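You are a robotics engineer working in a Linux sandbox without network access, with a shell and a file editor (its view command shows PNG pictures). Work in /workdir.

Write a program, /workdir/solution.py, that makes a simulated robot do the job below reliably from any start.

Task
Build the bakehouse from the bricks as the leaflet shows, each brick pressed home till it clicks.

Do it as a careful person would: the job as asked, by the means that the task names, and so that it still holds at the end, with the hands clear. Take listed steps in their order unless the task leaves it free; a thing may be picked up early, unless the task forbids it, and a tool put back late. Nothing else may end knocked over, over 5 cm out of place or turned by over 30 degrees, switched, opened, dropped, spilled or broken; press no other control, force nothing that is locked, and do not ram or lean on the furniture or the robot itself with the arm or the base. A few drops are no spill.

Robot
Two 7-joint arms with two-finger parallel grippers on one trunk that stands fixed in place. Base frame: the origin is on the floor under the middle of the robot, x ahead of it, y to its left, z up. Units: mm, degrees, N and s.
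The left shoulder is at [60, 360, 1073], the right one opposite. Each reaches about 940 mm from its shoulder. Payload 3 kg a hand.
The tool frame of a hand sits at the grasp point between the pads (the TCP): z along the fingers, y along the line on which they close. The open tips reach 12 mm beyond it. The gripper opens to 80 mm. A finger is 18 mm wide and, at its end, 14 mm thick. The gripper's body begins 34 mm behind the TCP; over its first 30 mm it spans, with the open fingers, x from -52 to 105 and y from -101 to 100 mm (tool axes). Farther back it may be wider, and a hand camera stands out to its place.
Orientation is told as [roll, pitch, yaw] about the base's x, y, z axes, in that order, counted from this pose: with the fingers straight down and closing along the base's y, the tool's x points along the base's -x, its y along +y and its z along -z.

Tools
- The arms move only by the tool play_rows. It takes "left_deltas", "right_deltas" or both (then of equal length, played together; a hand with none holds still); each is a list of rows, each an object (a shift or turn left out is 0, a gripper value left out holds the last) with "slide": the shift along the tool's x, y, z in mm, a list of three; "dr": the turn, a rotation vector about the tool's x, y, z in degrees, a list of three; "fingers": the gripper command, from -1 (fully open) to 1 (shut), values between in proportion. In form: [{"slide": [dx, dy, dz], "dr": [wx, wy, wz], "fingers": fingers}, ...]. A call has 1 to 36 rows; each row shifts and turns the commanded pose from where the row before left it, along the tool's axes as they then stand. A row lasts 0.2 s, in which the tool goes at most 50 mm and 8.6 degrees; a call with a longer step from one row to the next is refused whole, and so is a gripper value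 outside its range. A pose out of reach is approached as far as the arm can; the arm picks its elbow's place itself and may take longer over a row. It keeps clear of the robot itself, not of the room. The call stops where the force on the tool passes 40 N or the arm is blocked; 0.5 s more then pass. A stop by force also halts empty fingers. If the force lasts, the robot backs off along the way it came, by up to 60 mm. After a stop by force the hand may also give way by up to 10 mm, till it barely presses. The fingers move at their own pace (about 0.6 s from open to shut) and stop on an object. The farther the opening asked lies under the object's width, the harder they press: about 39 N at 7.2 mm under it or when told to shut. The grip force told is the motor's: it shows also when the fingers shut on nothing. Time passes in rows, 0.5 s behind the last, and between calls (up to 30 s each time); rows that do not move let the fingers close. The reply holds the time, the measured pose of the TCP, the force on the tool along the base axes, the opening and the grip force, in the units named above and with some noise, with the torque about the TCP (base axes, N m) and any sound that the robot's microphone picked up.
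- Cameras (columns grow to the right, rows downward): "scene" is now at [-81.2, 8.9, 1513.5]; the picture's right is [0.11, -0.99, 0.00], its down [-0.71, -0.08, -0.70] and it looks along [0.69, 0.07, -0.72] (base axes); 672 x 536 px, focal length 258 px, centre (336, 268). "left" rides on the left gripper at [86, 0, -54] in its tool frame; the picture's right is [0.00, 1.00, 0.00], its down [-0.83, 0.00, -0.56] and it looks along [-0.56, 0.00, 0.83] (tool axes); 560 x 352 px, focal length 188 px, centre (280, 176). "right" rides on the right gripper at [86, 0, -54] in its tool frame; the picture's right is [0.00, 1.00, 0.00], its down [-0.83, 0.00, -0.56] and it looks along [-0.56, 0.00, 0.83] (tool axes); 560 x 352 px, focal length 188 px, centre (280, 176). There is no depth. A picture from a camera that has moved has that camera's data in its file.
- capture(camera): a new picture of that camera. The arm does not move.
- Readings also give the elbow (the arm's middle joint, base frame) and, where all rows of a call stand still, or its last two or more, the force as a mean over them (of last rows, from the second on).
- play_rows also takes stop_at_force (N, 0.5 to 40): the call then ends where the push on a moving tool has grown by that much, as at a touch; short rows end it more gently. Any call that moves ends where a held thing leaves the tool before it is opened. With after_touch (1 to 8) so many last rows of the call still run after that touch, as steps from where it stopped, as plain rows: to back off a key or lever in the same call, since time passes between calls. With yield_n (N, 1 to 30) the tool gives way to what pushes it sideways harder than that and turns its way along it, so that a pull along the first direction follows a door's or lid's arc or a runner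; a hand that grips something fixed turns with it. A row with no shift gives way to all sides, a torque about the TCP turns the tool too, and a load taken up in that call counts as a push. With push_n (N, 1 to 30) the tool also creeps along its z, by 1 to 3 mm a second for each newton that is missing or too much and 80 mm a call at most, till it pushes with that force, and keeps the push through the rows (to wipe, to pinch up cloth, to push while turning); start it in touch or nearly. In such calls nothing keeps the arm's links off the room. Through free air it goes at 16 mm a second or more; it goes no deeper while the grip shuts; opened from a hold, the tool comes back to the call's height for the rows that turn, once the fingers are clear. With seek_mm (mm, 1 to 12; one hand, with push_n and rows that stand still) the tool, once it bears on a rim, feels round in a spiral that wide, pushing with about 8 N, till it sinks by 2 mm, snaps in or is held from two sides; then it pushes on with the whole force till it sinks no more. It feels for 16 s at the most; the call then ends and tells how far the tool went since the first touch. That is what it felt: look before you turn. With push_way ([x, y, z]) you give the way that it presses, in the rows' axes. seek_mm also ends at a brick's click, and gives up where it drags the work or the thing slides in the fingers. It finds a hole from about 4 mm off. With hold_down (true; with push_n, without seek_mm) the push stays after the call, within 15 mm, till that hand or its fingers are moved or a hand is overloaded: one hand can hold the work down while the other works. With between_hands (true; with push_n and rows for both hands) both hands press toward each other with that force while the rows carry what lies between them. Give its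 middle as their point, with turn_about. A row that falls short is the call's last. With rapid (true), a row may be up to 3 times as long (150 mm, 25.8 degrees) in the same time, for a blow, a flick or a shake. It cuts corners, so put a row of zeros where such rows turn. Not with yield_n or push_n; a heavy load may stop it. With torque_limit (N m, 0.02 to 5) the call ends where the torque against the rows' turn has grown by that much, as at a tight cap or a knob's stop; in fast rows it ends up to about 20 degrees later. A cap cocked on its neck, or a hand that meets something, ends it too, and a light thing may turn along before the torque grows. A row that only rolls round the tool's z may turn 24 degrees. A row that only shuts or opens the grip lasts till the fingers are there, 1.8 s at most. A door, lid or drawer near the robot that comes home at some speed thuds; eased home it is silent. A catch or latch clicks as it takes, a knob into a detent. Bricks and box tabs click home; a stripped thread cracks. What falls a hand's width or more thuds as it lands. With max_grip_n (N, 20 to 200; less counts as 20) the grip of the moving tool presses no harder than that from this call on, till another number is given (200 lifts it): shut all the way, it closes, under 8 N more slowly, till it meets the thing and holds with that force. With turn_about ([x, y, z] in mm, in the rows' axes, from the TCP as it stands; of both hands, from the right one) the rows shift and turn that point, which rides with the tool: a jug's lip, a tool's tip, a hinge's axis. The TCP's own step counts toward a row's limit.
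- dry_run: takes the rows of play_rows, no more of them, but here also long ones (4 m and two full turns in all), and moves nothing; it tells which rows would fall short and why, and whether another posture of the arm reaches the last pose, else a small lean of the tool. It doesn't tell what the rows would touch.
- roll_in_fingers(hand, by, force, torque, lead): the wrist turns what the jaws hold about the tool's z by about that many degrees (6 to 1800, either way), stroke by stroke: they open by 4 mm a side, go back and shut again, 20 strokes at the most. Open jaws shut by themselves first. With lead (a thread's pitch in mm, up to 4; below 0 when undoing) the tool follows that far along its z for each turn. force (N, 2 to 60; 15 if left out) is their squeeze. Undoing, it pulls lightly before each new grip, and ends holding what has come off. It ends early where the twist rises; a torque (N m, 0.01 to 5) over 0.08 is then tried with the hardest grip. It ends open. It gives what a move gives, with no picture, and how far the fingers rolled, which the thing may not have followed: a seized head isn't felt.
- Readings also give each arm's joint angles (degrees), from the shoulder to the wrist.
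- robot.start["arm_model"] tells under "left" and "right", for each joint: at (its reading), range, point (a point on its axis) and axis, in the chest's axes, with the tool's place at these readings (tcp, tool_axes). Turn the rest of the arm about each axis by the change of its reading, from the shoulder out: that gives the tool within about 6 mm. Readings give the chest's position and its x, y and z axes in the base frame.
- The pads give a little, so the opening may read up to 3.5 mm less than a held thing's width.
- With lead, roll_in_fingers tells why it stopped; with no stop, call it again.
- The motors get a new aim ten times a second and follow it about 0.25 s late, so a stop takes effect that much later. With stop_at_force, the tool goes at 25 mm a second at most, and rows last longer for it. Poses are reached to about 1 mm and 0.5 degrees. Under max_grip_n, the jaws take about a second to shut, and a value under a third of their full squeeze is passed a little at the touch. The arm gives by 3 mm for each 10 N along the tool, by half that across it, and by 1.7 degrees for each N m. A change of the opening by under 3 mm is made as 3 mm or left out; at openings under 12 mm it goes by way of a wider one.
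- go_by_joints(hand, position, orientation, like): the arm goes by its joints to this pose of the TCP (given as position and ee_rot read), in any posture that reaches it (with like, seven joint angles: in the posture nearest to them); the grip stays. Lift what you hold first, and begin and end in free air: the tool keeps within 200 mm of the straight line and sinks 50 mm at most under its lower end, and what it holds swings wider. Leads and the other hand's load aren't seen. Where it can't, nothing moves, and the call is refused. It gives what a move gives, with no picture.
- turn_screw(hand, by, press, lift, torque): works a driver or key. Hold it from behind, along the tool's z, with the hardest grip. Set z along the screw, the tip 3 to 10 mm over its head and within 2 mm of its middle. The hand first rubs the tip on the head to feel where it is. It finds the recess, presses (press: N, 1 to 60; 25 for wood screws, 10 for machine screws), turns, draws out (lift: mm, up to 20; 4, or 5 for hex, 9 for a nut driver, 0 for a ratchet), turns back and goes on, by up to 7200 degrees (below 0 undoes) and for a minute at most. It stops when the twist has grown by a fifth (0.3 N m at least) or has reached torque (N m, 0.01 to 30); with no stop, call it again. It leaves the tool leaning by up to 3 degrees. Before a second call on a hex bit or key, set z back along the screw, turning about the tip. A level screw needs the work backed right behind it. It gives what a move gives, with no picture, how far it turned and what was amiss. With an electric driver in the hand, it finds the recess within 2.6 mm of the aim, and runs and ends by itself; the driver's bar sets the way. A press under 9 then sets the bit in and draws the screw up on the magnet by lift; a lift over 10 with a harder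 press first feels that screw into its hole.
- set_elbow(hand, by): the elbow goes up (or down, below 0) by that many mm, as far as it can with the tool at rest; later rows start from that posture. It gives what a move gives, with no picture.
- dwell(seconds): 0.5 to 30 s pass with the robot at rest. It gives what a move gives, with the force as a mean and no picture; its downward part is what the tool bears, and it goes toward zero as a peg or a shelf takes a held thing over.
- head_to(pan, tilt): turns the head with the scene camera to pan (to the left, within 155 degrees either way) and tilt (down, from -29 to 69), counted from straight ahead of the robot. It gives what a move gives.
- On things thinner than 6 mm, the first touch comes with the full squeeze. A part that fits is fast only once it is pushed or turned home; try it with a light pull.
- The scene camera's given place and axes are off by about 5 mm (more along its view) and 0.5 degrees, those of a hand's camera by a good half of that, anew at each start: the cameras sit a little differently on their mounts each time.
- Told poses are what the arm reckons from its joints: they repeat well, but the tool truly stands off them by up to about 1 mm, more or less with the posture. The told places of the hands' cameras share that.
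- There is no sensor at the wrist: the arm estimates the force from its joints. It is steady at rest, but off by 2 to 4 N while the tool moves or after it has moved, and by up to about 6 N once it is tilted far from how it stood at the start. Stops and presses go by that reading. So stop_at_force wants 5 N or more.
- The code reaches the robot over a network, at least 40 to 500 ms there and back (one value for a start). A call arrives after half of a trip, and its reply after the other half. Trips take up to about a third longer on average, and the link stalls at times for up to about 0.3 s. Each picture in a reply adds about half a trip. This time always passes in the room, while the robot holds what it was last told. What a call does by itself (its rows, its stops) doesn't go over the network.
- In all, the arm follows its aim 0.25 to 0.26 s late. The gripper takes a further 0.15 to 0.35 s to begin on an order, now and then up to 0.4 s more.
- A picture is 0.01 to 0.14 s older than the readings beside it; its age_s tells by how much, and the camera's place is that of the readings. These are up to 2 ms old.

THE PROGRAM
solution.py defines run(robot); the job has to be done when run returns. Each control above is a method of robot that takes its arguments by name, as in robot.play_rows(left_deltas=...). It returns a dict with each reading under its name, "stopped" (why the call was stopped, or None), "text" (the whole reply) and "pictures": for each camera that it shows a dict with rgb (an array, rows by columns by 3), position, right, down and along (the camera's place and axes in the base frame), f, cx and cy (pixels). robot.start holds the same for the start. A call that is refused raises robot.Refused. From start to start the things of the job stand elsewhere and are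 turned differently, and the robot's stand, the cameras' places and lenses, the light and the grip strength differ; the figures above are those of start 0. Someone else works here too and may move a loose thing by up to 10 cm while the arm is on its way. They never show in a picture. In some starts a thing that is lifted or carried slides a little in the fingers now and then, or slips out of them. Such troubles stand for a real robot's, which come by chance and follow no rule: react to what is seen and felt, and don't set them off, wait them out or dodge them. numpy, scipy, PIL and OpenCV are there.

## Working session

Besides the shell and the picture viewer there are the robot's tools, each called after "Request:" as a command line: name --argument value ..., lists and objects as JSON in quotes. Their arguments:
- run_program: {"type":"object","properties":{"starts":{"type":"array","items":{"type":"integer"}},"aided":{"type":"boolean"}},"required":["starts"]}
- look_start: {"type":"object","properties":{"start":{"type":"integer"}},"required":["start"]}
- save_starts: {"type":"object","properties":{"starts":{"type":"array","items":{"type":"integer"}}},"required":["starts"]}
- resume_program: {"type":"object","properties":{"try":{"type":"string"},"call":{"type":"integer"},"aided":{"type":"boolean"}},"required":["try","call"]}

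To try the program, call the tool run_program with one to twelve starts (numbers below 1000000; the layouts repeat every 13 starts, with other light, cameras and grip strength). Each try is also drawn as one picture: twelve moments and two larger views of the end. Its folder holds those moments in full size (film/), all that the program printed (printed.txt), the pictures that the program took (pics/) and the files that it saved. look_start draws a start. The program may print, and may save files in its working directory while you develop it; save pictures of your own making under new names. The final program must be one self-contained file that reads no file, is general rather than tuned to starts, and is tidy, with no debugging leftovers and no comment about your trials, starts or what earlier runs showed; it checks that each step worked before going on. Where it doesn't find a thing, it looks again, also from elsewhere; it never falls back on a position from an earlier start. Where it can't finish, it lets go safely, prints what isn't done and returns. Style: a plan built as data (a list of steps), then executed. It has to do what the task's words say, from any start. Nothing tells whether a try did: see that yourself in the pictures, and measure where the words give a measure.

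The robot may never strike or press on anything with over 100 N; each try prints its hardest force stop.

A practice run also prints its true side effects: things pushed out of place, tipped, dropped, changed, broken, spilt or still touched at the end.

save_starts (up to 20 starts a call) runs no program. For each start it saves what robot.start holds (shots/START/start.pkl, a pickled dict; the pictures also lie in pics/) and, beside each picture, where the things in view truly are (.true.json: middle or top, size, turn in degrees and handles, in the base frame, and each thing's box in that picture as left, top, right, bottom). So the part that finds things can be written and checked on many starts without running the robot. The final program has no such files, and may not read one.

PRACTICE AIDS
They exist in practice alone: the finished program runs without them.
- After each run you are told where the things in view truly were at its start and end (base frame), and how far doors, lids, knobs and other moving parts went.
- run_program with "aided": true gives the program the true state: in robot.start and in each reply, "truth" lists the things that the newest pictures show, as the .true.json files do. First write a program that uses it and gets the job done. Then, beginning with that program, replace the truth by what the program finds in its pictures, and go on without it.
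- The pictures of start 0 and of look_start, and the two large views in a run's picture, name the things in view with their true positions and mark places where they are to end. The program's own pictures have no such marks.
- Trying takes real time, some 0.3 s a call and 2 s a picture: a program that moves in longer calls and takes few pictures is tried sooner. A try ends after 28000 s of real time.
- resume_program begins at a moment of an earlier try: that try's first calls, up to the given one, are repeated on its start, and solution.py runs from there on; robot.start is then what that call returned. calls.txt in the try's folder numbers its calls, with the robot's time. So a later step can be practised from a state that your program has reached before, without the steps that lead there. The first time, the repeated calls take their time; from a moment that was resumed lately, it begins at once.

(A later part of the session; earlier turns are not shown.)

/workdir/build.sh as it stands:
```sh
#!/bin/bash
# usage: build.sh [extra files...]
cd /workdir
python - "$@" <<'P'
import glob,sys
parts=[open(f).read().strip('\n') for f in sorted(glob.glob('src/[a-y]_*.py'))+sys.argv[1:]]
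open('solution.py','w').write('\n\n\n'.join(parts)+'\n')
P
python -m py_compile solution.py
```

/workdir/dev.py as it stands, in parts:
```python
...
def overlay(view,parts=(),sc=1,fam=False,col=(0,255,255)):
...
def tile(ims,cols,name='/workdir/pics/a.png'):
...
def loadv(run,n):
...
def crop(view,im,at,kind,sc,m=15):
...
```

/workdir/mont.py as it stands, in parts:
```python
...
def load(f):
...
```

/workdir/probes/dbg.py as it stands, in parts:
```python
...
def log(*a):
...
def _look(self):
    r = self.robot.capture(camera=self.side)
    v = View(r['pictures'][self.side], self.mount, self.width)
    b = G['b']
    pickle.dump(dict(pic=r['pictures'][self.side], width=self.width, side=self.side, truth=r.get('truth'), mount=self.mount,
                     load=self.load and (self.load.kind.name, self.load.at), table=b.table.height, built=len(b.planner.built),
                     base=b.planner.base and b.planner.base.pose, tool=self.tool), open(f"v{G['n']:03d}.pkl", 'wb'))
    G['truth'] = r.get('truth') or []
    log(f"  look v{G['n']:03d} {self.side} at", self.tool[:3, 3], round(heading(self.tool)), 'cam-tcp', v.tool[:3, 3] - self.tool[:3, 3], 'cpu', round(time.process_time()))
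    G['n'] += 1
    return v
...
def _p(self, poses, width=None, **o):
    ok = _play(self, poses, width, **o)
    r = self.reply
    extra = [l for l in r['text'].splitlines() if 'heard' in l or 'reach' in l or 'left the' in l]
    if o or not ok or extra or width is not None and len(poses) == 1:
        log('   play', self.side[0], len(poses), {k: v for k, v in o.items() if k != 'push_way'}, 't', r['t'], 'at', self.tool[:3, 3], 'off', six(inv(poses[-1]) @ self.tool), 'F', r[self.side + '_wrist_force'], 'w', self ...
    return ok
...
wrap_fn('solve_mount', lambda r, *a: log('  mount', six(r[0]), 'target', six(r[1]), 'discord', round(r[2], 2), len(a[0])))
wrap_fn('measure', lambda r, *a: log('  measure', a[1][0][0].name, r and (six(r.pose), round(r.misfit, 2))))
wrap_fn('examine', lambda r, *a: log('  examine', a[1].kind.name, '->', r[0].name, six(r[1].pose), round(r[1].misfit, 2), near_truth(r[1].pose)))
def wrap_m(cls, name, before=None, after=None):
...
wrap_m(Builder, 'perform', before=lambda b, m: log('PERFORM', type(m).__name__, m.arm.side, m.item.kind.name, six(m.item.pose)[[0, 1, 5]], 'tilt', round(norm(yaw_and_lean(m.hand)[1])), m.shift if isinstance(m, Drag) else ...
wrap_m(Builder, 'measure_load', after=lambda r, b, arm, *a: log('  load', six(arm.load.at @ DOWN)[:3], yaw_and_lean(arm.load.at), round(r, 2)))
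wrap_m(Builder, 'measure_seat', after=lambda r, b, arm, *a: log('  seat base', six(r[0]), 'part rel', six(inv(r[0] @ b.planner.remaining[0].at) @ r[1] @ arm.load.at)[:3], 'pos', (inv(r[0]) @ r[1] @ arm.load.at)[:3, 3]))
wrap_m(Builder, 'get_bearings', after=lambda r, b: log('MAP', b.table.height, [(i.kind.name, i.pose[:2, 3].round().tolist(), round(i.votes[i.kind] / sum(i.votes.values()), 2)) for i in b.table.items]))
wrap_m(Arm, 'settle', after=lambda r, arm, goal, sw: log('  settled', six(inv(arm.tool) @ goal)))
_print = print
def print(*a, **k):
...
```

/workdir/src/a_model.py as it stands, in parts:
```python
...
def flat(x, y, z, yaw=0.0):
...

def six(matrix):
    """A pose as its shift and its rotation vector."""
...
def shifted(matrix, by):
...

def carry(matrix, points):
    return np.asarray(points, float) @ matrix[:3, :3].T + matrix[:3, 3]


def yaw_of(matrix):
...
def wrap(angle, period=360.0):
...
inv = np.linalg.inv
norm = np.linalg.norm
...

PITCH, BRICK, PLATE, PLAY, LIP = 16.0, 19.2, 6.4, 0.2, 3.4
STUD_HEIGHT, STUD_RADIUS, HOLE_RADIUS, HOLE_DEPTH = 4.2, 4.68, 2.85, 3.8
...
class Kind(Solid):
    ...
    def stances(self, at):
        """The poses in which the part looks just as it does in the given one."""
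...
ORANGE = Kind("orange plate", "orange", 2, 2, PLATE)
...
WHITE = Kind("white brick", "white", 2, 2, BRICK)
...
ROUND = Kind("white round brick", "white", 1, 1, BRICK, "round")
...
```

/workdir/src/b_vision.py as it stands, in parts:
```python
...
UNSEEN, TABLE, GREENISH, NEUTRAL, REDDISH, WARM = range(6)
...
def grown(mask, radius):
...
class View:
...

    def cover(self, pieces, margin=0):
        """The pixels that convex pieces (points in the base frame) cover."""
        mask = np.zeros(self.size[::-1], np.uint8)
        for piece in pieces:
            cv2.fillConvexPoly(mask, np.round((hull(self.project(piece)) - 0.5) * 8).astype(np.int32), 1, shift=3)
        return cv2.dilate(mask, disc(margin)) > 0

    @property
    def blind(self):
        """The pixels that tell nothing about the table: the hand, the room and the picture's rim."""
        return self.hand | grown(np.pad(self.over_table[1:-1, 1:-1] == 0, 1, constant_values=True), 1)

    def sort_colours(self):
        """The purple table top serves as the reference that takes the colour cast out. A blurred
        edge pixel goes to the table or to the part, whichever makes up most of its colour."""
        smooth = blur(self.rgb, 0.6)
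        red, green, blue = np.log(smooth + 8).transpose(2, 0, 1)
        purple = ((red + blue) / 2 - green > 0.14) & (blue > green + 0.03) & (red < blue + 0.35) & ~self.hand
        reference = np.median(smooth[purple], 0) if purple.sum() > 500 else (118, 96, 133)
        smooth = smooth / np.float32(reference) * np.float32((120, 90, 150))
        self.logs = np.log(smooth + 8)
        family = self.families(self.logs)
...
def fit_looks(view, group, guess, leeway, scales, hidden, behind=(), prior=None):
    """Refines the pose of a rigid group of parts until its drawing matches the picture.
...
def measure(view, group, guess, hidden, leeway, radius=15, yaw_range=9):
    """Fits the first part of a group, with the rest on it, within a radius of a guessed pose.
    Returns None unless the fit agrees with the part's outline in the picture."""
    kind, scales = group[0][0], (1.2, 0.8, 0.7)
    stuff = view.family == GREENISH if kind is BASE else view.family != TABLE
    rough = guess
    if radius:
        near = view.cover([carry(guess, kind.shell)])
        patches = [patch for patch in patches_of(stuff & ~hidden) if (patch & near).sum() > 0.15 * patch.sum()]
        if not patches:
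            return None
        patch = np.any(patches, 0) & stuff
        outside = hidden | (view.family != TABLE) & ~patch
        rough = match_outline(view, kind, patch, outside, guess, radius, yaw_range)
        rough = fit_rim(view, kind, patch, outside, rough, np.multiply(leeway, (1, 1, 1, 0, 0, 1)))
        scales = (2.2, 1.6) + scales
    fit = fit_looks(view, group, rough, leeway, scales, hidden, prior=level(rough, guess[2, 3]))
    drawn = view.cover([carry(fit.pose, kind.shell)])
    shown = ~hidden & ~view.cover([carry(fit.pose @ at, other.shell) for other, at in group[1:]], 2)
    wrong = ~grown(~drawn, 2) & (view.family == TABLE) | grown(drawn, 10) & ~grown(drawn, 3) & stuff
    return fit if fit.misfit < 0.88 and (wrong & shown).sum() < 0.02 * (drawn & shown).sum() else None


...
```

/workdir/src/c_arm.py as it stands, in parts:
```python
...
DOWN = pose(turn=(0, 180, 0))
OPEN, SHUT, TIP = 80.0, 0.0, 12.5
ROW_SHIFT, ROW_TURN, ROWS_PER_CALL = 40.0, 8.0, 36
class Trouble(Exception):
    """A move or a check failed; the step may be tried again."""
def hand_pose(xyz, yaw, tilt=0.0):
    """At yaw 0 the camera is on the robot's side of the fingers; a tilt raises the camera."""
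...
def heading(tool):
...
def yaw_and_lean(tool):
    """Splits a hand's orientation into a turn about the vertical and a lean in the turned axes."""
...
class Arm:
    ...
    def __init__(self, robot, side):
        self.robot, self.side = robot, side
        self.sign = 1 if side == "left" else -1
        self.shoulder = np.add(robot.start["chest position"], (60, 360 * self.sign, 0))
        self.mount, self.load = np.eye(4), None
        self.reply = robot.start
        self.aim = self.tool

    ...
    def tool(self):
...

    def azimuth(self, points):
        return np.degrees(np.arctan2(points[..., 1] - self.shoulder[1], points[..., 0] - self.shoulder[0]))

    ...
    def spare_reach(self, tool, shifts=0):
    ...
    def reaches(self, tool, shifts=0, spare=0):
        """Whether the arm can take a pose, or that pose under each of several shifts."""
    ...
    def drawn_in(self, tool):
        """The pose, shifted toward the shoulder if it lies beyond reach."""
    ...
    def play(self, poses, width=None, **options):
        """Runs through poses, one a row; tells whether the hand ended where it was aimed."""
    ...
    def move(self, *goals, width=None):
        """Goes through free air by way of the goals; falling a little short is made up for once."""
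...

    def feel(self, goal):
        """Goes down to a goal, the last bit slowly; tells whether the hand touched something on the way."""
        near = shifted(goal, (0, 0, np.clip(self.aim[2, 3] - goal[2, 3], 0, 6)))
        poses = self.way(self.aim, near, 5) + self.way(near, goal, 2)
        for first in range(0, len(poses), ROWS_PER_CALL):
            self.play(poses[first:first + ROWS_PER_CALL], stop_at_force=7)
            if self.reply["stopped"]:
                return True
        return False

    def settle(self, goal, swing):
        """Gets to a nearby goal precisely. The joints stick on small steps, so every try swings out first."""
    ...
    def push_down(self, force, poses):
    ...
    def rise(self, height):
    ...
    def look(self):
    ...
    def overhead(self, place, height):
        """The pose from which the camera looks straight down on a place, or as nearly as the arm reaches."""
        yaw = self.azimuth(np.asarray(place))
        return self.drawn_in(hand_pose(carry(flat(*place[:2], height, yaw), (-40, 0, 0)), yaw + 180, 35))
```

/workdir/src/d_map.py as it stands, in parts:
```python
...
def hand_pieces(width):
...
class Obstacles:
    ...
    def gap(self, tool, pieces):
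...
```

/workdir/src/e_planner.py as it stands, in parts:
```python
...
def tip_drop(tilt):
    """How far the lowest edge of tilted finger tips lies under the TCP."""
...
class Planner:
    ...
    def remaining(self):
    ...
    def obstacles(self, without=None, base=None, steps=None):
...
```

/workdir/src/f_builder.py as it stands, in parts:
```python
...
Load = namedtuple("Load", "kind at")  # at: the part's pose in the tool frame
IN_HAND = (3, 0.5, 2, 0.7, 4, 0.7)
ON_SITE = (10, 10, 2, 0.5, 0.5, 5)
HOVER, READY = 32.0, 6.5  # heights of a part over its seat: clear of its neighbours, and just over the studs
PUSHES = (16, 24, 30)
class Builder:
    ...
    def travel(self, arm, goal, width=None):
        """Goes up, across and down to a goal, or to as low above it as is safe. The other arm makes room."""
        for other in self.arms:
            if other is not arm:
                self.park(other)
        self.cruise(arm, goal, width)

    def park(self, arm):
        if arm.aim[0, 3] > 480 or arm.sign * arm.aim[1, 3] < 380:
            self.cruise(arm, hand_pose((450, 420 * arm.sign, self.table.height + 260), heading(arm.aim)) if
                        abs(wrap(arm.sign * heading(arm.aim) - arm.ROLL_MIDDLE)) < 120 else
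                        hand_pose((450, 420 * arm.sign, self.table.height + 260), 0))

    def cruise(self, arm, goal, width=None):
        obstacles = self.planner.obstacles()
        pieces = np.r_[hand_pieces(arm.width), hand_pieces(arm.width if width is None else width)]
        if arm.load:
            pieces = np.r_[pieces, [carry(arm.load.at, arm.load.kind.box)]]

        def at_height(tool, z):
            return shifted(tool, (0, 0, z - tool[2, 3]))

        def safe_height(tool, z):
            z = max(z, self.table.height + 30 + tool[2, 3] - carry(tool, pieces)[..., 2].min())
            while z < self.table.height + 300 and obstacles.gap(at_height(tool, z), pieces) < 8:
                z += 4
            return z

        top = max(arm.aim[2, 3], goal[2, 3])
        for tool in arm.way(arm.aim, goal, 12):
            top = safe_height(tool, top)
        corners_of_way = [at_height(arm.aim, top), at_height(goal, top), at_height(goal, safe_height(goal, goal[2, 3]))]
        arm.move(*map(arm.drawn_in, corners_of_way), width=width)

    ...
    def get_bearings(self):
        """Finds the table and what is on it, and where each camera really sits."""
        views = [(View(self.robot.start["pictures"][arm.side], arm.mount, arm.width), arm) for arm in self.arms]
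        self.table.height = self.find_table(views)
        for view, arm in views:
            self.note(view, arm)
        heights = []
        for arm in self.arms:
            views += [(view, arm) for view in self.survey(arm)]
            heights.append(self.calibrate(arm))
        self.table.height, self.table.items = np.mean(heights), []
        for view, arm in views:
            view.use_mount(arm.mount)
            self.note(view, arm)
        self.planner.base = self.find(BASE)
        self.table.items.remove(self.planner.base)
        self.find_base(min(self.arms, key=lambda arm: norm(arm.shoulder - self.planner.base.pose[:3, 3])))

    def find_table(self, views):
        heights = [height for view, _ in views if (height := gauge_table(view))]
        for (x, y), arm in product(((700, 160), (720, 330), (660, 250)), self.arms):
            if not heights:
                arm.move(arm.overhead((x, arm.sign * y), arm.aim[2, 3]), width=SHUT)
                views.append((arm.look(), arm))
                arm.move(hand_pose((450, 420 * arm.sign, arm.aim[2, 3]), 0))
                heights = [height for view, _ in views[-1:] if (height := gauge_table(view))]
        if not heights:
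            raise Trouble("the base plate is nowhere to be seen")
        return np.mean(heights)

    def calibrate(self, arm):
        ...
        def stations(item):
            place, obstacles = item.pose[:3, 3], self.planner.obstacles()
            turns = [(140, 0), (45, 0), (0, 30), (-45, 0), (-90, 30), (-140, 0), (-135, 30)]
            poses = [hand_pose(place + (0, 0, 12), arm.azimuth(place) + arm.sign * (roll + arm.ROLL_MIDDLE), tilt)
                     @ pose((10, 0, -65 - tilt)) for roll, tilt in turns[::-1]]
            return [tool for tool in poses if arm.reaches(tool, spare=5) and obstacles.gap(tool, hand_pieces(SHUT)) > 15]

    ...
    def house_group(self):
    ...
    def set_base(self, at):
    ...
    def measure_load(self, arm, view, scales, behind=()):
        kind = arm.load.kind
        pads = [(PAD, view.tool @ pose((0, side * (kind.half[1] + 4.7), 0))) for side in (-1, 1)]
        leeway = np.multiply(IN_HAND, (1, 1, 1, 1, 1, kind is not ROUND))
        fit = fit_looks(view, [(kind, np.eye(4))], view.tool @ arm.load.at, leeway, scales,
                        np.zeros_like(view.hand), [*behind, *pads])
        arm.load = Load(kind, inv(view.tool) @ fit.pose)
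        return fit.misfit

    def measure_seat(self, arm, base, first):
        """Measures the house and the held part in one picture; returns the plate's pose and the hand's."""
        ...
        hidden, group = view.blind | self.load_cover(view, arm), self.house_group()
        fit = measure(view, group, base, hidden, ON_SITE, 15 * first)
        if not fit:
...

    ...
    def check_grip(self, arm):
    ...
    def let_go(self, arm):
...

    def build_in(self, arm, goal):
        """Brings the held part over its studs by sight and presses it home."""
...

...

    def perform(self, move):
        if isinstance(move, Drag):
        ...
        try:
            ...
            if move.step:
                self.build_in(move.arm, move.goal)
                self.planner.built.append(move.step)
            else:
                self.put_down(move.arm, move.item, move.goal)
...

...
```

View /workdir/pics/a.png

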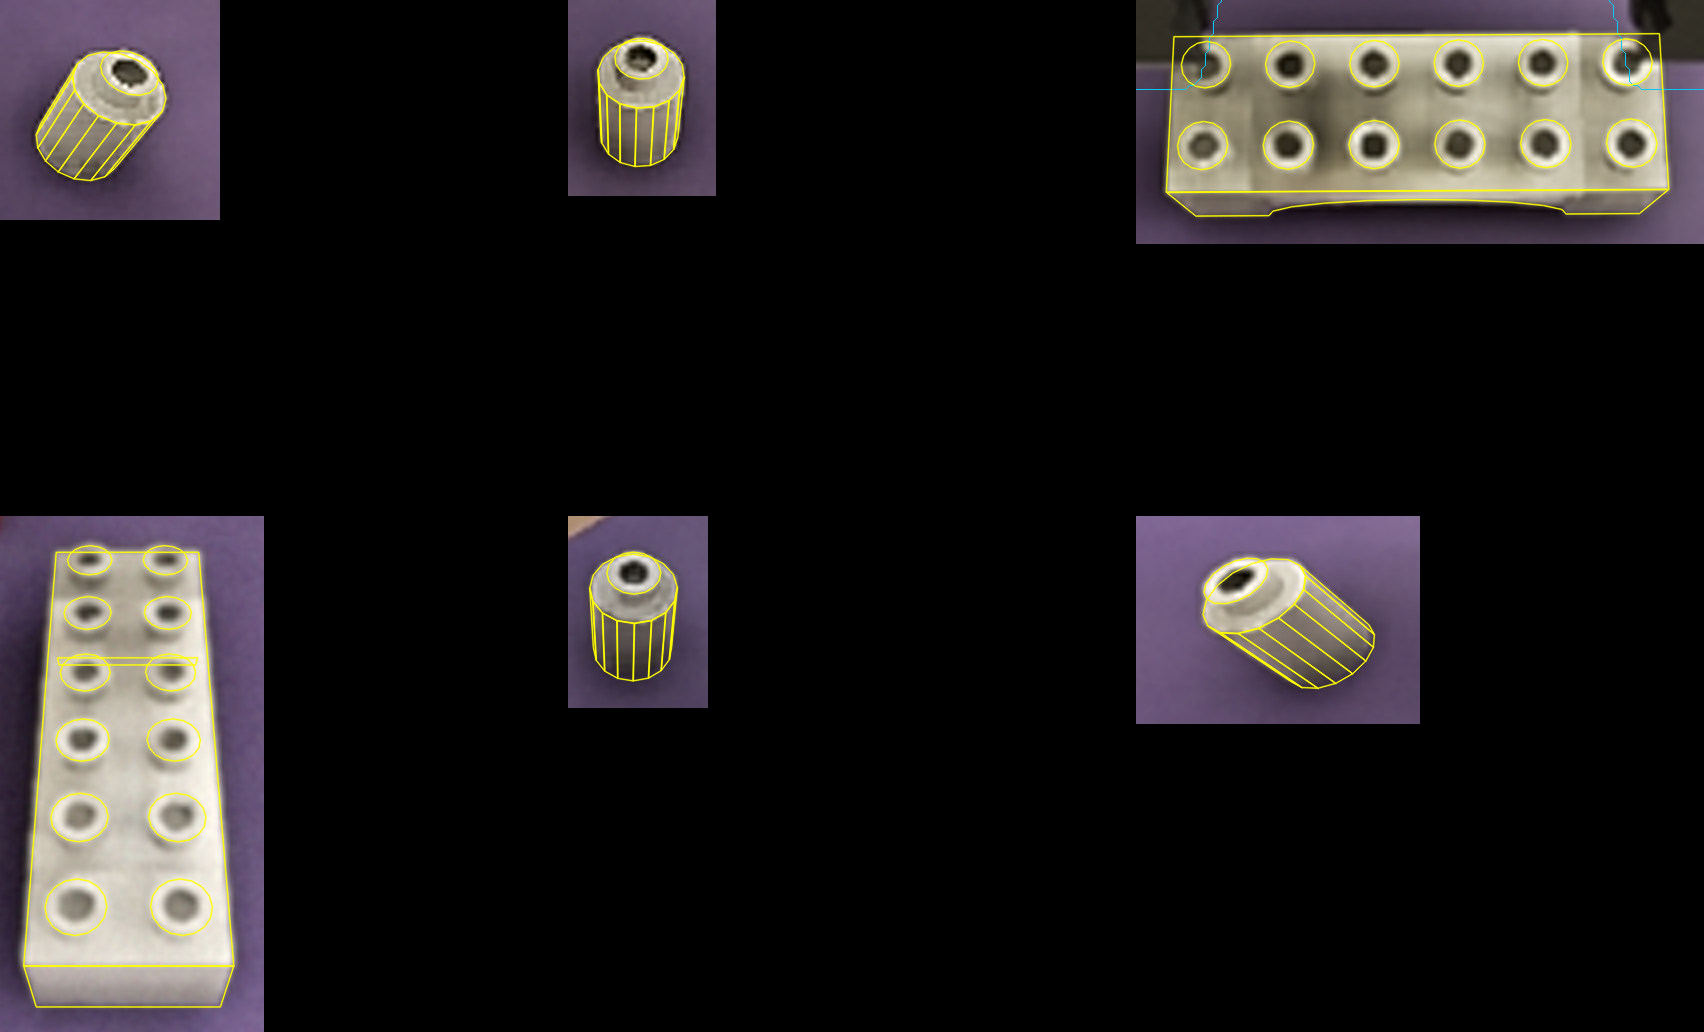

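```bash
cd /workdir; python - <<'E'
p='src/a_model.py';s=open(p).read()
s=s.replace("16.0, 19.2, 6.4, 0.2, 3.4","16.0, 19.2, 6.4, 0.2, 6.7")
open(p,'w').write(s)
p='src/c_arm.py';s=open(p).read()
s=s.replace('''    def azimuth(self, points):''','''    @property
    def twisted(self):
        """Whether the arm has drifted out of its natural posture, in which no shoulder joint nears its end."""
        joints = self.reply[self.side + "_joint angles"]
        return joints[1] < 3 or abs(joints[0] + self.sign * self.azimuth(self.aim[:3, 3])) > 70

    def azimuth(self, points):''')
s=s.replace('''        self.mount, self.load = np.eye(4), None
''','''        self.home = hand_pose(self.shoulder + (580, 120 * self.sign, -100), -33 * self.sign)
        self.mount, self.load = np.eye(4), None
''')
s=s.replace('''    def feel(self, goal):''','''    def swing_home(self):
        """Goes home in the natural posture, from high over the table."""
        self.reply = self.robot.go_by_joints(hand=self.side, position=self.home[:3, 3].tolist(),
                                             orientation=[0, 0, heading(self.home)], like=[-12, 15, 0, 110, 0, 55, -45])
        self.aim = self.tool

    def feel(self, goal):''')
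s=s.replace('''            self.play(poses[first:first + ROWS_PER_CALL], stop_at_force=7)
            if self.reply["stopped"]:
                return True
        return False
''','''            if not self.play(poses[first:first + ROWS_PER_CALL], stop_at_force=7):
                break
        if not self.reply["stopped"] and norm(six(inv(goal) @ self.tool)) > 4:
            raise Trouble(f"the {self.side} hand didn't get all the way down")
        return bool(self.reply["stopped"])
''')
s=s.replace('''        yaw = self.azimuth(np.asarray(place))
        return self.drawn_in(hand_pose(carry(flat(*place[:2], height, yaw), (-40, 0, 0)), yaw + 180, 35))
''','''        yaw, distance = self.azimuth(np.asarray(place)), max(norm(place - self.shoulder[:2]) - 40, 610)
        return self.drawn_in(hand_pose(carry(flat(*self.shoulder[:2], height, yaw), (distance, 0, 0)), yaw + 180, 35))
''')
open(p,'w').write(s)
p='src/f_builder.py';s=open(p).read()
a=s.index("        for other in self.arms:\n            if other is not arm:");b=s.index("    def cruise(")
s=s[:a]+'''        for other in self.arms:
            if other is not arm or arm.twisted:
                self.park(other)
        self.cruise(arm, goal, width)

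    def park(self, arm):
        if norm(six(inv(arm.home) @ arm.aim)) > 10:
            self.cruise(arm, arm.home)
        if arm.twisted:
            arm.swing_home()

'''+s[b:]
s=s.replace("""                arm.move(hand_pose((450, 420 * arm.sign, arm.aim[2, 3]), 0))
""","""                arm.move(arm.home)
""")
s=s.replace("""        self.table.height = self.find_table(views)
""","""        for arm in self.arms:
            arm.swing_home()
        self.table.height = self.find_table(views)
""")
s=s.replace("if arm.reaches(tool, spare=5) and obstacles.gap(tool, hand_pieces(SHUT)) > 15]","if arm.reaches(tool, spare=5) and arm.spare_reach(tool) < 290\n                    and obstacles.gap(tool, hand_pieces(SHUT)) > 15]")
s=s.replace("IN_HAND = (3, 0.5, 2, 0.7, 4, 0.7)","IN_HAND = (3, 0.5, 2, 0.4, 4, 0.4)")
s=s.replace('''        leeway = np.multiply(IN_HAND, (1, 1, 1, 1, 1, kind is not ROUND))
        fit = fit_looks(view, [(kind, np.eye(4))], view.tool @ arm.load.at, leeway, scales,
                        np.zeros_like(view.hand), [*behind, *pads])
''','''        last, scene = view.tool @ arm.load.at, (np.zeros_like(view.hand), [*behind, *pads])
        leeway = np.multiply(IN_HAND, (1, 1, 1, 1, 1, kind is not ROUND))
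        fit = fit_looks(view, [(kind, np.eye(4))], last, leeway, scales, *scene)
        if abs(six(inv(last) @ fit.pose)[4]) < 2:  # a smaller tilt is a trick of the light
            fit = fit_looks(view, [(kind, np.eye(4))], fit.pose, leeway * (1, 1, 1, 1, 0.02, 1), (0.8, 0.7), *scene, last)
''')
open(p,'w').write(s)
p='src/b_vision.py';s=open(p).read()
s=s.replace("wrong = ~grown(~drawn, 2) & (view.family == TABLE) | grown(drawn, 10) & ~grown(drawn, 3) & stuff\n","wrong = ~grown(~drawn, 2) & (view.family == TABLE) | grown(drawn, 8) & ~grown(drawn, 4) & stuff\n")
open(p,'w').write(s)
p='probes/dbg.py';s=open(p).read()
s=s.replace("'cpu', round(time.process_time()))","'cpu', round(time.process_time()), 'J', np.round(self.reply[self.side + '_joint angles']).astype(int).tolist())")
s=s.replace("r and (six(r.pose), round(r.misfit, 2)))","*((six(r.pose), round(r.misfit, 2)) if r else [None]))")
s=s.replace("six(arm.load.at @ DOWN)[:3], yaw_and_lean(arm.load.at), round(r, 2))","six(DOWN @ arm.load.at), round(r, 2))")
s=s.replace("round(i.votes[i.kind] / sum(i.votes.values()), 2))","round(float(i.votes[i.kind] / sum(i.votes.values())), 2))")
open(p,'w').write(s)
E
cat > t16.py <<'E'
from dev import *
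ims=[]
for n in (3,4,5,6,7,8,9):
    v,d=loadv(14,n);g=flat(694,239.5,741,-28.7)
    f=fit_looks(v,[(WHITE,np.eye(4))],g,(10,10,10,.5,.5,10),(2,1.2,.8,.7),v.blind)
    print(n,measure(v,[(WHITE,np.eye(4))],g,v.blind,(10,10,10,.5,.5,10),25,15) is not None,six(f.pose),f.misfit)
    ims+=[crop(v,overlay(v,[(WHITE,f.pose)],2,True),f.pose,WHITE,2,25)]
tile(ims,7)
E
python t16.py; ./build.sh probes/dbg.py
```

```text
3 True [694.12 239.36 742.44   0.27  -0.31 -28.79] 0.1856056
4 False [693.96 238.97 740.91  -0.48   0.61 -28.22] 0.26478034
5 True [694.39 239.23 742.9   -0.06   0.1  -28.57] 0.1902423
6 True [694.66 239.6  741.15  -0.88  -0.4  -28.76] 0.27463838
7 True [694.99 239.93 743.19   0.37  -0.34 -28.52] 0.1877358
8 True [693.92 240.36 741.13   0.13  -0.41 -29.03] 0.39421147
9 False [693.85 237.71 742.58  -0.49  -0.09 -28.87] 0.32912108
```

View /workdir/pics/a.png

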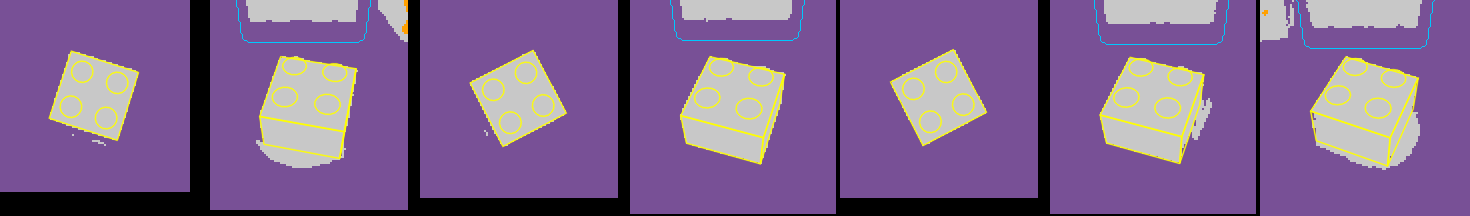

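```bash
cd /workdir; python - <<'E'
p='src/b_vision.py';s=open(p).read()
s=s.replace("return fit if fit.misfit < 0.88 and (wrong & shown).sum() < 0.02 * (drawn & shown).sum() else None","return fit if fit.misfit < (0.88 if (wrong & shown).sum() < 0.02 * (drawn & shown).sum() else 0.45) else None")
s=s.replace("Returns None unless the fit agrees with the part's outline in the picture.","Returns None for a poor fit; one that glare spoils still counts if the outline agrees.")
open(p,'w').write(s)
E
./build.sh probes/dbg.py
```

```text
(no output)
```

Request:
run_program --starts '[9]' --aided true

```text
start 9: the program ran to its end; ended at 365 s after 162 calls; force stops 0; side effects: bakehouse is still touched; picture: runs/016_start9/film.png
truly, at the start (base frame, mm): green base plate middle [629.0, -289.0, 745.0], turned -90.0 degrees; orange two-by-two building plate middle [832.0, 298.0, 745.0], turned -47.0 degrees; grey two-by-two brick middle [595.0, -432.0, 752.0], turned -100.0 degrees; grey two-by-two brick middle [778.0, -80.0, 752.0], turned 115.0 degrees; white two-by-six arch brick middle [831.0, 5.0, 752.0], turned 52.0 degrees; white two-by-two brick middle [786.0, -281.0, 752.0], turned -147.0 degrees; white two-by-two brick middle [695.0, 239.0, 752.0], turned 61.0 degrees; brown two-by-eight building plate middle [643.0, 361.0, 745.0], turned 93.0 degrees; red two-by-two brick middle [654.0, -520.0, 752.0], turned 6.0 degrees; red two-by-three sloped brick middle [706.0, -99.0, 752.0], turned 135.0 degrees; red two-by-three sloped brick middle [798.0, -192.0, 752.0], turned 15.0 degrees; black two-by-two brick middle [759.0, -525.0, 752.0], turned -67.0 degrees; brown two-by-two brick middle [748.0, 51.0, 752.0], turned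 -133.0 degrees; yellow two-by-two sloped brick middle [861.0, -451.0, 752.0], turned -35.0 degrees; white round brick middle [588.0, -52.0, 752.0], turned 157.0 degrees
truly, at the end (base frame, mm): green base plate middle [645.0, 457.0, 955.0], turned -33.0 degrees; orange two-by-two building plate middle [641.0, 479.0, 964.0], turned 57.0 degrees; grey two-by-two brick middle [595.0, -432.0, 752.0], turned -100.0 degrees; grey two-by-two brick middle [778.0, -80.0, 752.0], turned 115.0 degrees; white two-by-six arch brick middle [831.0, 5.0, 752.0], turned 52.0 degrees; white two-by-two brick middle [786.0, -281.0, 752.0], turned -147.0 degrees; white two-by-two brick middle [695.0, 239.0, 752.0], turned 61.0 degrees; brown two-by-eight building plate middle [643.0, 361.0, 745.0], turned 93.0 degrees; red two-by-two brick middle [654.0, -520.0, 752.0], turned 6.0 degrees; red two-by-three sloped brick middle [742.0, -24.0, 752.0], turned -179.0 degrees; red two-by-three sloped brick middle [798.0, -192.0, 752.0], turned 15.0 degrees; black two-by-two brick middle [759.0, -525.0, 752.0], turned -67.0 degrees; brown two-by-two brick middle [748.0, 51.0, 752.0], turned -133.0 degrees; yellow two-by-two sloped brick middle [861.0, -451.0, 752.0], turned -35.0 degrees; white round brick middle [588.0, -52.0, 752.0], turned 157.0 degrees
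Step 2: the spot for the orange plate isn't free.
Step 2: the base plate can't be made out.
Step 2: the base plate can't be made out.
Step 2: the base plate can't be made out.
Step 2: the base plate can't be made out.
Step 2: the base plate can't be made out.
Stopped: the orange plate couldn't be built in.
```

```bash
cd /workdir; cut -c1-260 runs/016_start9/log.txt | awk '/^MAP/{f=1} f' | head -48
```

```text
MAP 740.9116170174827 [('orange plate', [830.0, 298.0], 0.65), ('red slope', [798.0, -193.0], 1.0), ('white brick', [786.0, -286.0], 1.0), ('grey brick', [779.0, -81.0], 1.0), ('brown brick', [751.0, 52.0], 1.0), ('red slope', [707.0, -99.0], 1.0), ('white bri
  look v020 right at [ 710.3 -103.1  812.7] 134 cam-tcp [-0.67  1.18 -0.51] cpu 21 J [22, 45, 0, 90, 0, 44, -112]
  look v021 right at [ 669.1 -114.5  915.5] -158 cam-tcp [-0.38  0.61  0.31] cpu 22 J [17, 25, 0, 124, -36, -5, -149]
  look v022 right at [ 632.  -291.1  818.2] 59 cam-tcp [-0.27 -0.12  0.2 ] cpu 23 J [31, 30, -23, 121, 22, 32, -67]
  measure green base plate [ 629.52 -288.62  740.42   -0.23    0.22  -90.02] 0.43
PERFORM Drag right green base plate [ 629.52 -288.62  -90.02] tilt 0 [  0. 120.   0.]
   play r 9 {'stop_at_force': 7} t 139.9 at [ 630.6 -289.2  763.2] off [-0.04 -1.23 -6.19  0.3  -0.3   0.08] F [1.1, 0.1, 1.4] w 55.8 stopped in row 7 (right hand): the force on the tool changed by as much as was asked; the commanded pose now lies on the row's
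   play r 25 {'push_n': 7} t 145.7 at [ 631.6 -168.8  763.2] off [-0.85 -0.66  0.01 -0.2  -0.1  -0.1 ] F [0.7, -1.0, 8.6] w 55.8 None []
   play r 2 {} t 147.0 at [ 630.3 -168.7  804. ] off [-0.26  0.53  4.2  -0.    0.3  -0.1 ] F [0.8, 2.3, 0.0] w 55.8 None []
  look v023 right at [ 638.5 -165.4  941.7] -161 cam-tcp [-0.32  0.41  0.27] cpu 26 J [13, 15, 1, 134, -30, -6, -155]
  measure green base plate [ 632.15 -168.91  741.03    0.13    0.55  -90.23] 0.86
   play l 22 {} t 167.5 at [832.5 298.9 812.8] off [ 2.27  0.94 -2.22 -0.1   0.3  -0.09] F [-2.1, 1.9, -1.7] w 40.0 None []
  look v024 left at [829.5 297.9 809.7] -138 cam-tcp [ 0.06  0.24 -0.2 ] cpu 27 J [5, 61, -1, 62, 0, 57, -134]
  examine orange plate -> orange plate [831.62 299.54 740.02   0.     0.   -46.94] 0.31 | orange two-by-two building [832.0, 298.0, 745.0] -47.0
PERFORM Carry left orange plate [831.62 299.54 -46.94] tilt 0 step
   play l 9 {'stop_at_force': 7} t 174.7 at [831.2 299.2 754.6] off [-0.54 -0.04  1.31 -0.4  -0.1   0.06] F [-0.3, 1.0, 1.4] w 40.0 None []
   play l 1 {} t 176.3 at [831.2 299.2 754.7] off [-0.54 -0.04  1.21 -0.4  -0.1   0.06] F [-0.4, 1.0, 1.4] w 30.7 None []
  look v025 left at [830.8 299.3 790.3] -137 cam-tcp [-0.33  0.45 -1.08] cpu 28 J [4, 63, 0, 61, 0, 56, -133]
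  load [  0.88   0.05 -14.98  -0.19   0.07   0.31] 0.52
  look v026 left at [ 647.6 -152.5  794.6] -91 cam-tcp [ 0.11  0.63 -0.16] cpu 28 J [44, 65, -6, 57, 7, 58, -52]
  measure green base plate [ 630.01 -168.    739.66    0.07    0.33  -89.28] 0.35
  load [  0.51  -0.05 -14.68  -0.29   0.04   0.1 ] 0.47
  seat base [ 630.01 -168.    739.66    0.07    0.33  -89.28] part rel [ 0.49  1.74 33.68] pos [-15.51  17.74  40.08]
   play l 9 {'stop_at_force': 7} t 188.2 at [ 646.1 -151.4  768.8] off [ 0.01  0.24 -0.53  0.03  0.08 -0.08] F [-1.2, 1.8, -0.4] w 30.7 None []
  look v027 left at [ 646.1 -151.4  768.8] -89 cam-tcp [-0.04  0.23 -0.36] cpu 29 J [45, 68, -6, 55, 6, 57, -51]
  measure green base plate [ 629.96 -168.36  739.75   -0.01    0.34  -89.31] 0.36
  load [  0.39  -0.02 -14.6   -0.28   0.04   0.13] 0.44
  seat base [ 629.96 -168.36  739.75   -0.01    0.34  -89.31] part rel [-0.72  0.24  7.7 ] pos [-16.72  16.24  14.1 ]
  settled [ 0.1  -0.14  0.3  -0.03  0.14  0.05]
   play l 4 {'push_n': 16} t 199.6 at [ 646.7 -153.   762.8] off [-1.32  1.09  4.67  0.14 -0.47  0.04] F [-4.1, 3.8, 13.1] w 30.7 None []
   play l 4 {'push_n': 24} t 201.4 at [ 647.6 -154.   762.7] off [-1.01  0.89  0.1   0.1  -0.1  -0.  ] F [-5.7, 5.2, 23.0] w 30.7 None []
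   play l 4 {'push_n': 30} t 203.0 at [ 647.9 -154.3  762.7] off [-1.31  1.19  0.1   0.1  -0.1  -0.  ] F [-8.3, 7.8, 29.8] w 30.7 None []
   play l 2 {} t 204.4 at [ 646.1 -151.7  787.3] off [ 1.34 -0.62 20.5  -0.1   0.2  -0.1 ] F [-2.2, 1.3, -1.5] w 30.7 None []
  look v028 left at [ 645.5 -152.6  792.6] -89 cam-tcp [-0.28  0.56 -0.69] cpu 30 J [44, 65, -5, 58, 5, 58, -50]
  measure green base plate [ 629.37 -168.39  769.29   -0.04    0.11  -89.22] 0.39
  load [  0.71  -0.05 -14.88  -0.26   0.04   0.23] 0.47
  seat base [ 629.37 -168.39  769.29   -0.04    0.11  -89.22] part rel [0.56 0.04 1.36] pos [-15.44  16.04   7.76]
   play l 3 {'stop_at_force': 7} t 211.8 at [ 644.8 -151.7  798.6] off [-0.23 -0.37 -0.55 -0.04  0.1  -0.15] F [0.2, 0.8, -1.9] w 30.7 None []
  look v029 left at [ 644.8 -151.7  798.6] -89 cam-tcp [ 0.    0.17 -0.3 ] cpu 32 J [44, 64, -5, 58, 5, 58, -50]
  measure green base plate None
   play l 10 {'stop_at_force': 7} t 221.1 at [831.7 299.5 762.8] off [-0.7   0.14 -8.01  0.06  0.04  0.03] F [1.1, -0.1, -0.1] w 30.7 stopped in row 9 (left hand): the force on the tool changed by as much as was asked; the commanded pose now lies on the row's 
!! Step 2: the spot for the orange plate isn't free.
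  look v030 left at [791.3 302.9 915.5] 176 cam-tcp [ 0.04  0.19 -0.27] cpu 33 J [-2, 34, 5, 108, -19, 3, -165]
  look v031 left at [654.1 494.8 915.5] -167 cam-tcp [-0.14  0.43 -0.55] cpu 33 J [-12, 19, -5, 135, -24, -10, -159]
  look v032 left at [668.5 320.8 915.5] 176 cam-tcp [-0.22  0.54 -0.61] cpu 34 J [4, 19, -6, 134, -27, -9, -156]
  look v033 left at [641.6 153.1 915.4] 161 cam-tcp [-0.3   0.81 -0.61] cpu 35 J [20, 20, -6, 132, -30, -8, -153]
  look v034 left at [ 599.7 -140.6  939.9] 137 cam-tcp [ 0.    0.74 -0.44] cpu 35 J [30, 32, 11, 107, -27, 6, -159]
  measure green base plate None
```

```bash
cd /workdir; python - <<'E'
p='src/f_builder.py';s=open(p).read()
a=s.index("    def build_in(");b=s.index("    def perform(")
s=s[:a]+'''    def line_up(self, arm, goal):
        """Brings the held part just over its studs, by sight; returns the hand's height with the part home."""
        beside = [step.at[:3, 3] for step in self.planner.built if step.at[2, 3] + step.kind.height > goal[2, 3] + 1]
        away = (goal[:3, 3] - np.mean(beside, 0)) * (1, 1, 0) if beside else np.zeros(3)
        away /= norm(away) + 1e-9

        def hand_at(aside, height):
            return base @ shifted(goal, aside * away + (0, 0, height)) @ inv(arm.load.at)

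        base = self.planner.base.pose
        self.travel(arm, hand_at(1.5, HOVER))
        self.check_grip(arm)
        base, _ = self.measure_seat(arm, 15)
        arm.move(at_height(hand_at(1.5, 0), arm.aim[2, 3]))
        if arm.feel(hand_at(1.5, READY + 1)):
            raise Trouble(f"the {arm.load.kind.name} met something on its way down")
        swing = base[:3, :3] @ (4 * away if beside else (3, 3, 0)) + (0, 0, 6)
        for _ in range(3):
            base, hand = self.measure_seat(arm, 0)
            ready = hand_at(0.1, READY) @ inv(hand) @ arm.tool
            miss = norm(six(inv(arm.tool) @ ready))
            arm.settle(ready, swing)
            if miss < 3.5:
                break
        return ready[2, 3] - READY

    def push_home(self, arm, low_enough=-np.inf):
        """Pushes harder and harder until it clicks, then eases off; tells whether it clicked."""
        for force in PUSHES:
            arm.push_down(force, [arm.aim] * 6)
            clicked = arm.clicked
            if clicked or arm.tool[2, 3] < low_enough:
                break
        arm.push_down(3, [arm.aim] * 5)
        return clicked or arm.clicked

    def build_in(self, arm, step, goal):
        """Sets the held part on its studs and lets go of it; tells whether it clicked."""
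        for _ in range(4):
            home = self.line_up(arm, goal)
            clicked = self.push_home(arm, home + 2.2 if step.kind is ORANGE else -np.inf)
            if not clicked and arm.tool[2, 3] > home + 2.2:
                arm.rise(7)
                base, hand = self.measure_seat(arm, 15)
                if (inv(base @ goal) @ hand @ arm.load.at)[2, 3] > 5:
                    continue
                arm.feel(shifted(arm.aim, (0, 0, -9)))  # the house came up with the part, so it is on its studs
            self.let_go(arm)
            return clicked
        raise Trouble(f"the {step.kind.name} doesn't go onto its studs")

    def gap_under(self, arm, step):
        """How far a part that was let go of stands over its seat."""
        view, group, base = arm.look(), self.house_group(), self.planner.base.pose
        hidden = view.blind | view.cover([carry(base @ step.at, step.kind.box)], 6)
        house = measure(view, group, base, hidden, ON_SITE)
        if not house:
            raise Trouble("the house isn't where it was")
        self.set_base(house.pose)
        seat = house.pose @ step.at
        fit = fit_looks(view, [(step.kind, np.eye(4))], seat, (0.2, 0.2, 3, 0.3, 0.3, 0.3), (1.6, 1.1, 0.8, 0.7),
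                        view.hand, [(kind, house.pose @ at) for kind, at in group])
        return (inv(seat) @ fit.pose)[2, 3]

    def press(self, arm, step):
        """Presses on a part with shut fingers, a long one over each support; tells whether it clicked."""
        kind, clicked = step.kind, False
        tilt = norm(yaw_and_lean(arm.aim)[1])
        for x in (-32, 32) if kind.half[0] > 40 else (8 - kind.half[0] if kind.form == "slope" else 0,):
            hand = arm.aim.copy()
            hand[:3, 3] = carry(self.planner.base.pose @ step.at, (x, 0, kind.height + STUD_HEIGHT + tip_drop(tilt) + 5))
            arm.move(at_height(hand, hand[2, 3] + 12), width=SHUT)
            if not arm.feel(hand):
                clicked |= self.push_home(arm)
            arm.rise(15)
        arm.rise(25)
        return clicked

    def finish(self, arm, step, clicked):
        """Makes sure that a part on its studs is home."""
        for _ in range(3):
            gap = self.gap_under(arm, step)
            if clicked and gap < 1:
                break
            clicked |= self.press(arm, step)
        self.planner.built.append(step)

'''+s[b:]
s=s.replace('''                self.build_in(move.arm, move.goal)
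                self.planner.built.append(move.step)
''','''                self.finish(move.arm, move.step, self.build_in(move.arm, move.step, move.goal))
''')
s=s.replace('''    def measure_seat(self, arm, base, first):''','''    def measure_seat(self, arm, radius):''')
s=s.replace("fit = measure(view, group, base, hidden, ON_SITE, 15 * first)","fit = measure(view, group, self.planner.base.pose, hidden, ON_SITE, radius)")
s=s.replace('''        def at_height(tool, z):
            return shifted(tool, (0, 0, z - tool[2, 3]))

''','')
open(p,'w').write(s)
p='src/a_model.py';s=open(p).read()
s=s.replace('''def carry(matrix''','''def at_height(matrix, z):
    return shifted(matrix, (0, 0, z - matrix[2, 3]))


def carry(matrix''')
open(p,'w').write(s)
p='probes/dbg.py';s=open(p).read()
s=s.replace("_print = print","""wrap_m(Builder, 'gap_under', after=lambda r, *a: log('  GAP', round(r, 2)))
def _bias(r, b, arm, *a):
    if arm.load:
        keep = arm.load
        try:
            base, hand = b.measure_seat(arm, 15)
            seat = min(arm.load.kind.stances(base @ b.planner.remaining[0].at), key=lambda at: abs(wrap(yaw_of(at) - yaw_of(hand @ arm.load.at))))
            log('  BIAS', arm.load.kind.name, 'clicked', r, six(inv(seat) @ hand @ arm.load.at), 'cam dir', round(wrap(heading(hand) + 180 - yaw_of(seat))))
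        except Trouble as t: log('  BIAS failed', t)
        arm.load = keep
wrap_m(Builder, 'push_home', after=_bias)
_print = print""")
s=s.replace("self.width, r['stopped'], extra)","self.width, (r['stopped'] or '')[:70], extra)")
open(p,'w').write(s)
E
./build.sh probes/dbg.py
```

```text
(no output)
```

Request:
run_program --starts '[9,1]' --aided true

```text
start 9: the program ran to its end; ended at 1196 s after 566 calls; force stops 1, the hardest at 40 N; side effects: none; picture: runs/017_start9/film.png
truly, at the start (base frame, mm): green base plate middle [629.0, -289.0, 745.0], turned -90.0 degrees; orange two-by-two building plate middle [832.0, 298.0, 745.0], turned -47.0 degrees; grey two-by-two brick middle [595.0, -432.0, 752.0], turned -100.0 degrees; grey two-by-two brick middle [778.0, -80.0, 752.0], turned 115.0 degrees; white two-by-six arch brick middle [831.0, 5.0, 752.0], turned 52.0 degrees; white two-by-two brick middle [786.0, -281.0, 752.0], turned -147.0 degrees; white two-by-two brick middle [695.0, 239.0, 752.0], turned 61.0 degrees; brown two-by-eight building plate middle [643.0, 361.0, 745.0], turned 93.0 degrees; red two-by-two brick middle [654.0, -520.0, 752.0], turned 6.0 degrees; red two-by-three sloped brick middle [706.0, -99.0, 752.0], turned 135.0 degrees; red two-by-three sloped brick middle [798.0, -192.0, 752.0], turned 15.0 degrees; black two-by-two brick middle [759.0, -525.0, 752.0], turned -67.0 degrees; brown two-by-two brick middle [748.0, 51.0, 752.0], turned -133.0 degrees; yellow two-by-two sloped brick middle [861.0, -451.0, 752.0], turned -35.0 degrees; white round brick middle [588.0, -52.0, 752.0], turned 157.0 degrees
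truly, at the end (base frame, mm): green base plate middle [639.0, -173.0, 745.0], turned -88.0 degrees; orange two-by-two building plate middle [655.0, -157.0, 752.0], turned 2.0 degrees; grey two-by-two brick middle [656.0, -189.0, 758.0], turned -88.0 degrees; grey two-by-two brick middle [654.0, -125.0, 758.0], turned -178.0 degrees; white two-by-six arch brick middle [655.0, -157.0, 777.0], turned 92.0 degrees; white two-by-two brick middle [656.0, -189.0, 797.0], turned -178.0 degrees; white two-by-two brick middle [654.0, -125.0, 797.0], turned 2.0 degrees; brown two-by-eight building plate middle [655.0, -157.0, 809.0], turned 92.0 degrees; red two-by-two brick middle [656.0, -157.0, 822.0], turned 92.0 degrees; red two-by-three sloped brick middle [657.0, -197.0, 822.0], turned -88.0 degrees; red two-by-three sloped brick middle [654.0, -117.0, 822.0], turned 92.0 degrees; black two-by-two brick middle [655.0, -159.0, 846.0], turned 10.0 degrees; brown two-by-two brick middle [609.0, -238.0, 758.0], turned -178.0 degrees; yellow two-by-two sloped brick middle [609.0, -238.0, 777.0], turned -88.0 degrees; white round brick middle [913.0, -269.0, 748.0], turned 131.0 degrees
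Step 2: the fingers don't hold the orange plate.
Step 7: the house isn't where it was.
Step 7: the house isn't where it was.

start 1: the program ran to its end; ended at 146 s after 66 calls; force stops 0; side effects: none; picture: runs/017_start1/film.png
truly, at the start (base frame, mm): green base plate middle [782.0, -127.0, 745.0], turned 109.0 degrees; orange two-by-two building plate middle [647.0, 123.0, 745.0], turned 143.0 degrees; grey two-by-two brick middle [855.0, -332.0, 752.0], turned 49.0 degrees; grey two-by-two brick middle [868.0, -437.0, 752.0], turned 93.0 degrees; white two-by-six arch brick middle [659.0, 377.0, 752.0], turned 144.0 degrees; white two-by-two brick middle [644.0, -225.0, 752.0], turned -91.0 degrees; white two-by-two brick middle [916.0, 300.0, 752.0], turned 174.0 degrees; brown two-by-eight building plate middle [778.0, 90.0, 745.0], turned 25.0 degrees; red two-by-two brick middle [696.0, 11.0, 752.0], turned -170.0 degrees; red two-by-three sloped brick middle [618.0, 5.0, 752.0], turned -77.0 degrees; red two-by-three sloped brick middle [716.0, -453.0, 752.0], turned -24.0 degrees; black two-by-two brick middle [745.0, -349.0, 752.0], turned 173.0 degrees; brown two-by-two brick middle [626.0, 231.0, 752.0], turned 109.0 degrees; yellow two-by-two sloped brick middle [662.0, -111.0, 752.0], turned -177.0 degrees; white round brick middle [580.0, 153.0, 752.0], turned -88.0 degrees
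truly, at the end (base frame, mm): green base plate middle [782.0, -127.0, 745.0], turned 109.0 degrees; orange two-by-two building plate middle [712.0, 182.0, 745.0], turned 145.0 degrees; grey two-by-two brick middle [855.0, -332.0, 752.0], turned 49.0 degrees; grey two-by-two brick middle [868.0, -437.0, 752.0], turned 93.0 degrees; white two-by-six arch brick middle [659.0, 377.0, 752.0], turned 144.0 degrees; white two-by-two brick middle [644.0, -225.0, 752.0], turned -91.0 degrees; white two-by-two brick middle [916.0, 300.0, 752.0], turned 174.0 degrees; brown two-by-eight building plate middle [778.0, 90.0, 745.0], turned 25.0 degrees; red two-by-two brick middle [696.0, 11.0, 752.0], turned -170.0 degrees; red two-by-three sloped brick middle [618.0, 5.0, 752.0], turned -77.0 degrees; red two-by-three sloped brick middle [716.0, -453.0, 752.0], turned -24.0 degrees; black two-by-two brick middle [745.0, -349.0, 752.0], turned 173.0 degrees; brown two-by-two brick middle [626.0, 231.0, 752.0], turned 109.0 degrees; yellow two-by-two sloped brick middle [662.0, -111.0, 752.0], turned -177.0 degrees; white round brick middle [580.0, 153.0, 752.0], turned -88.0 degrees
Stopped: the right hand didn't get where it was sent.
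```

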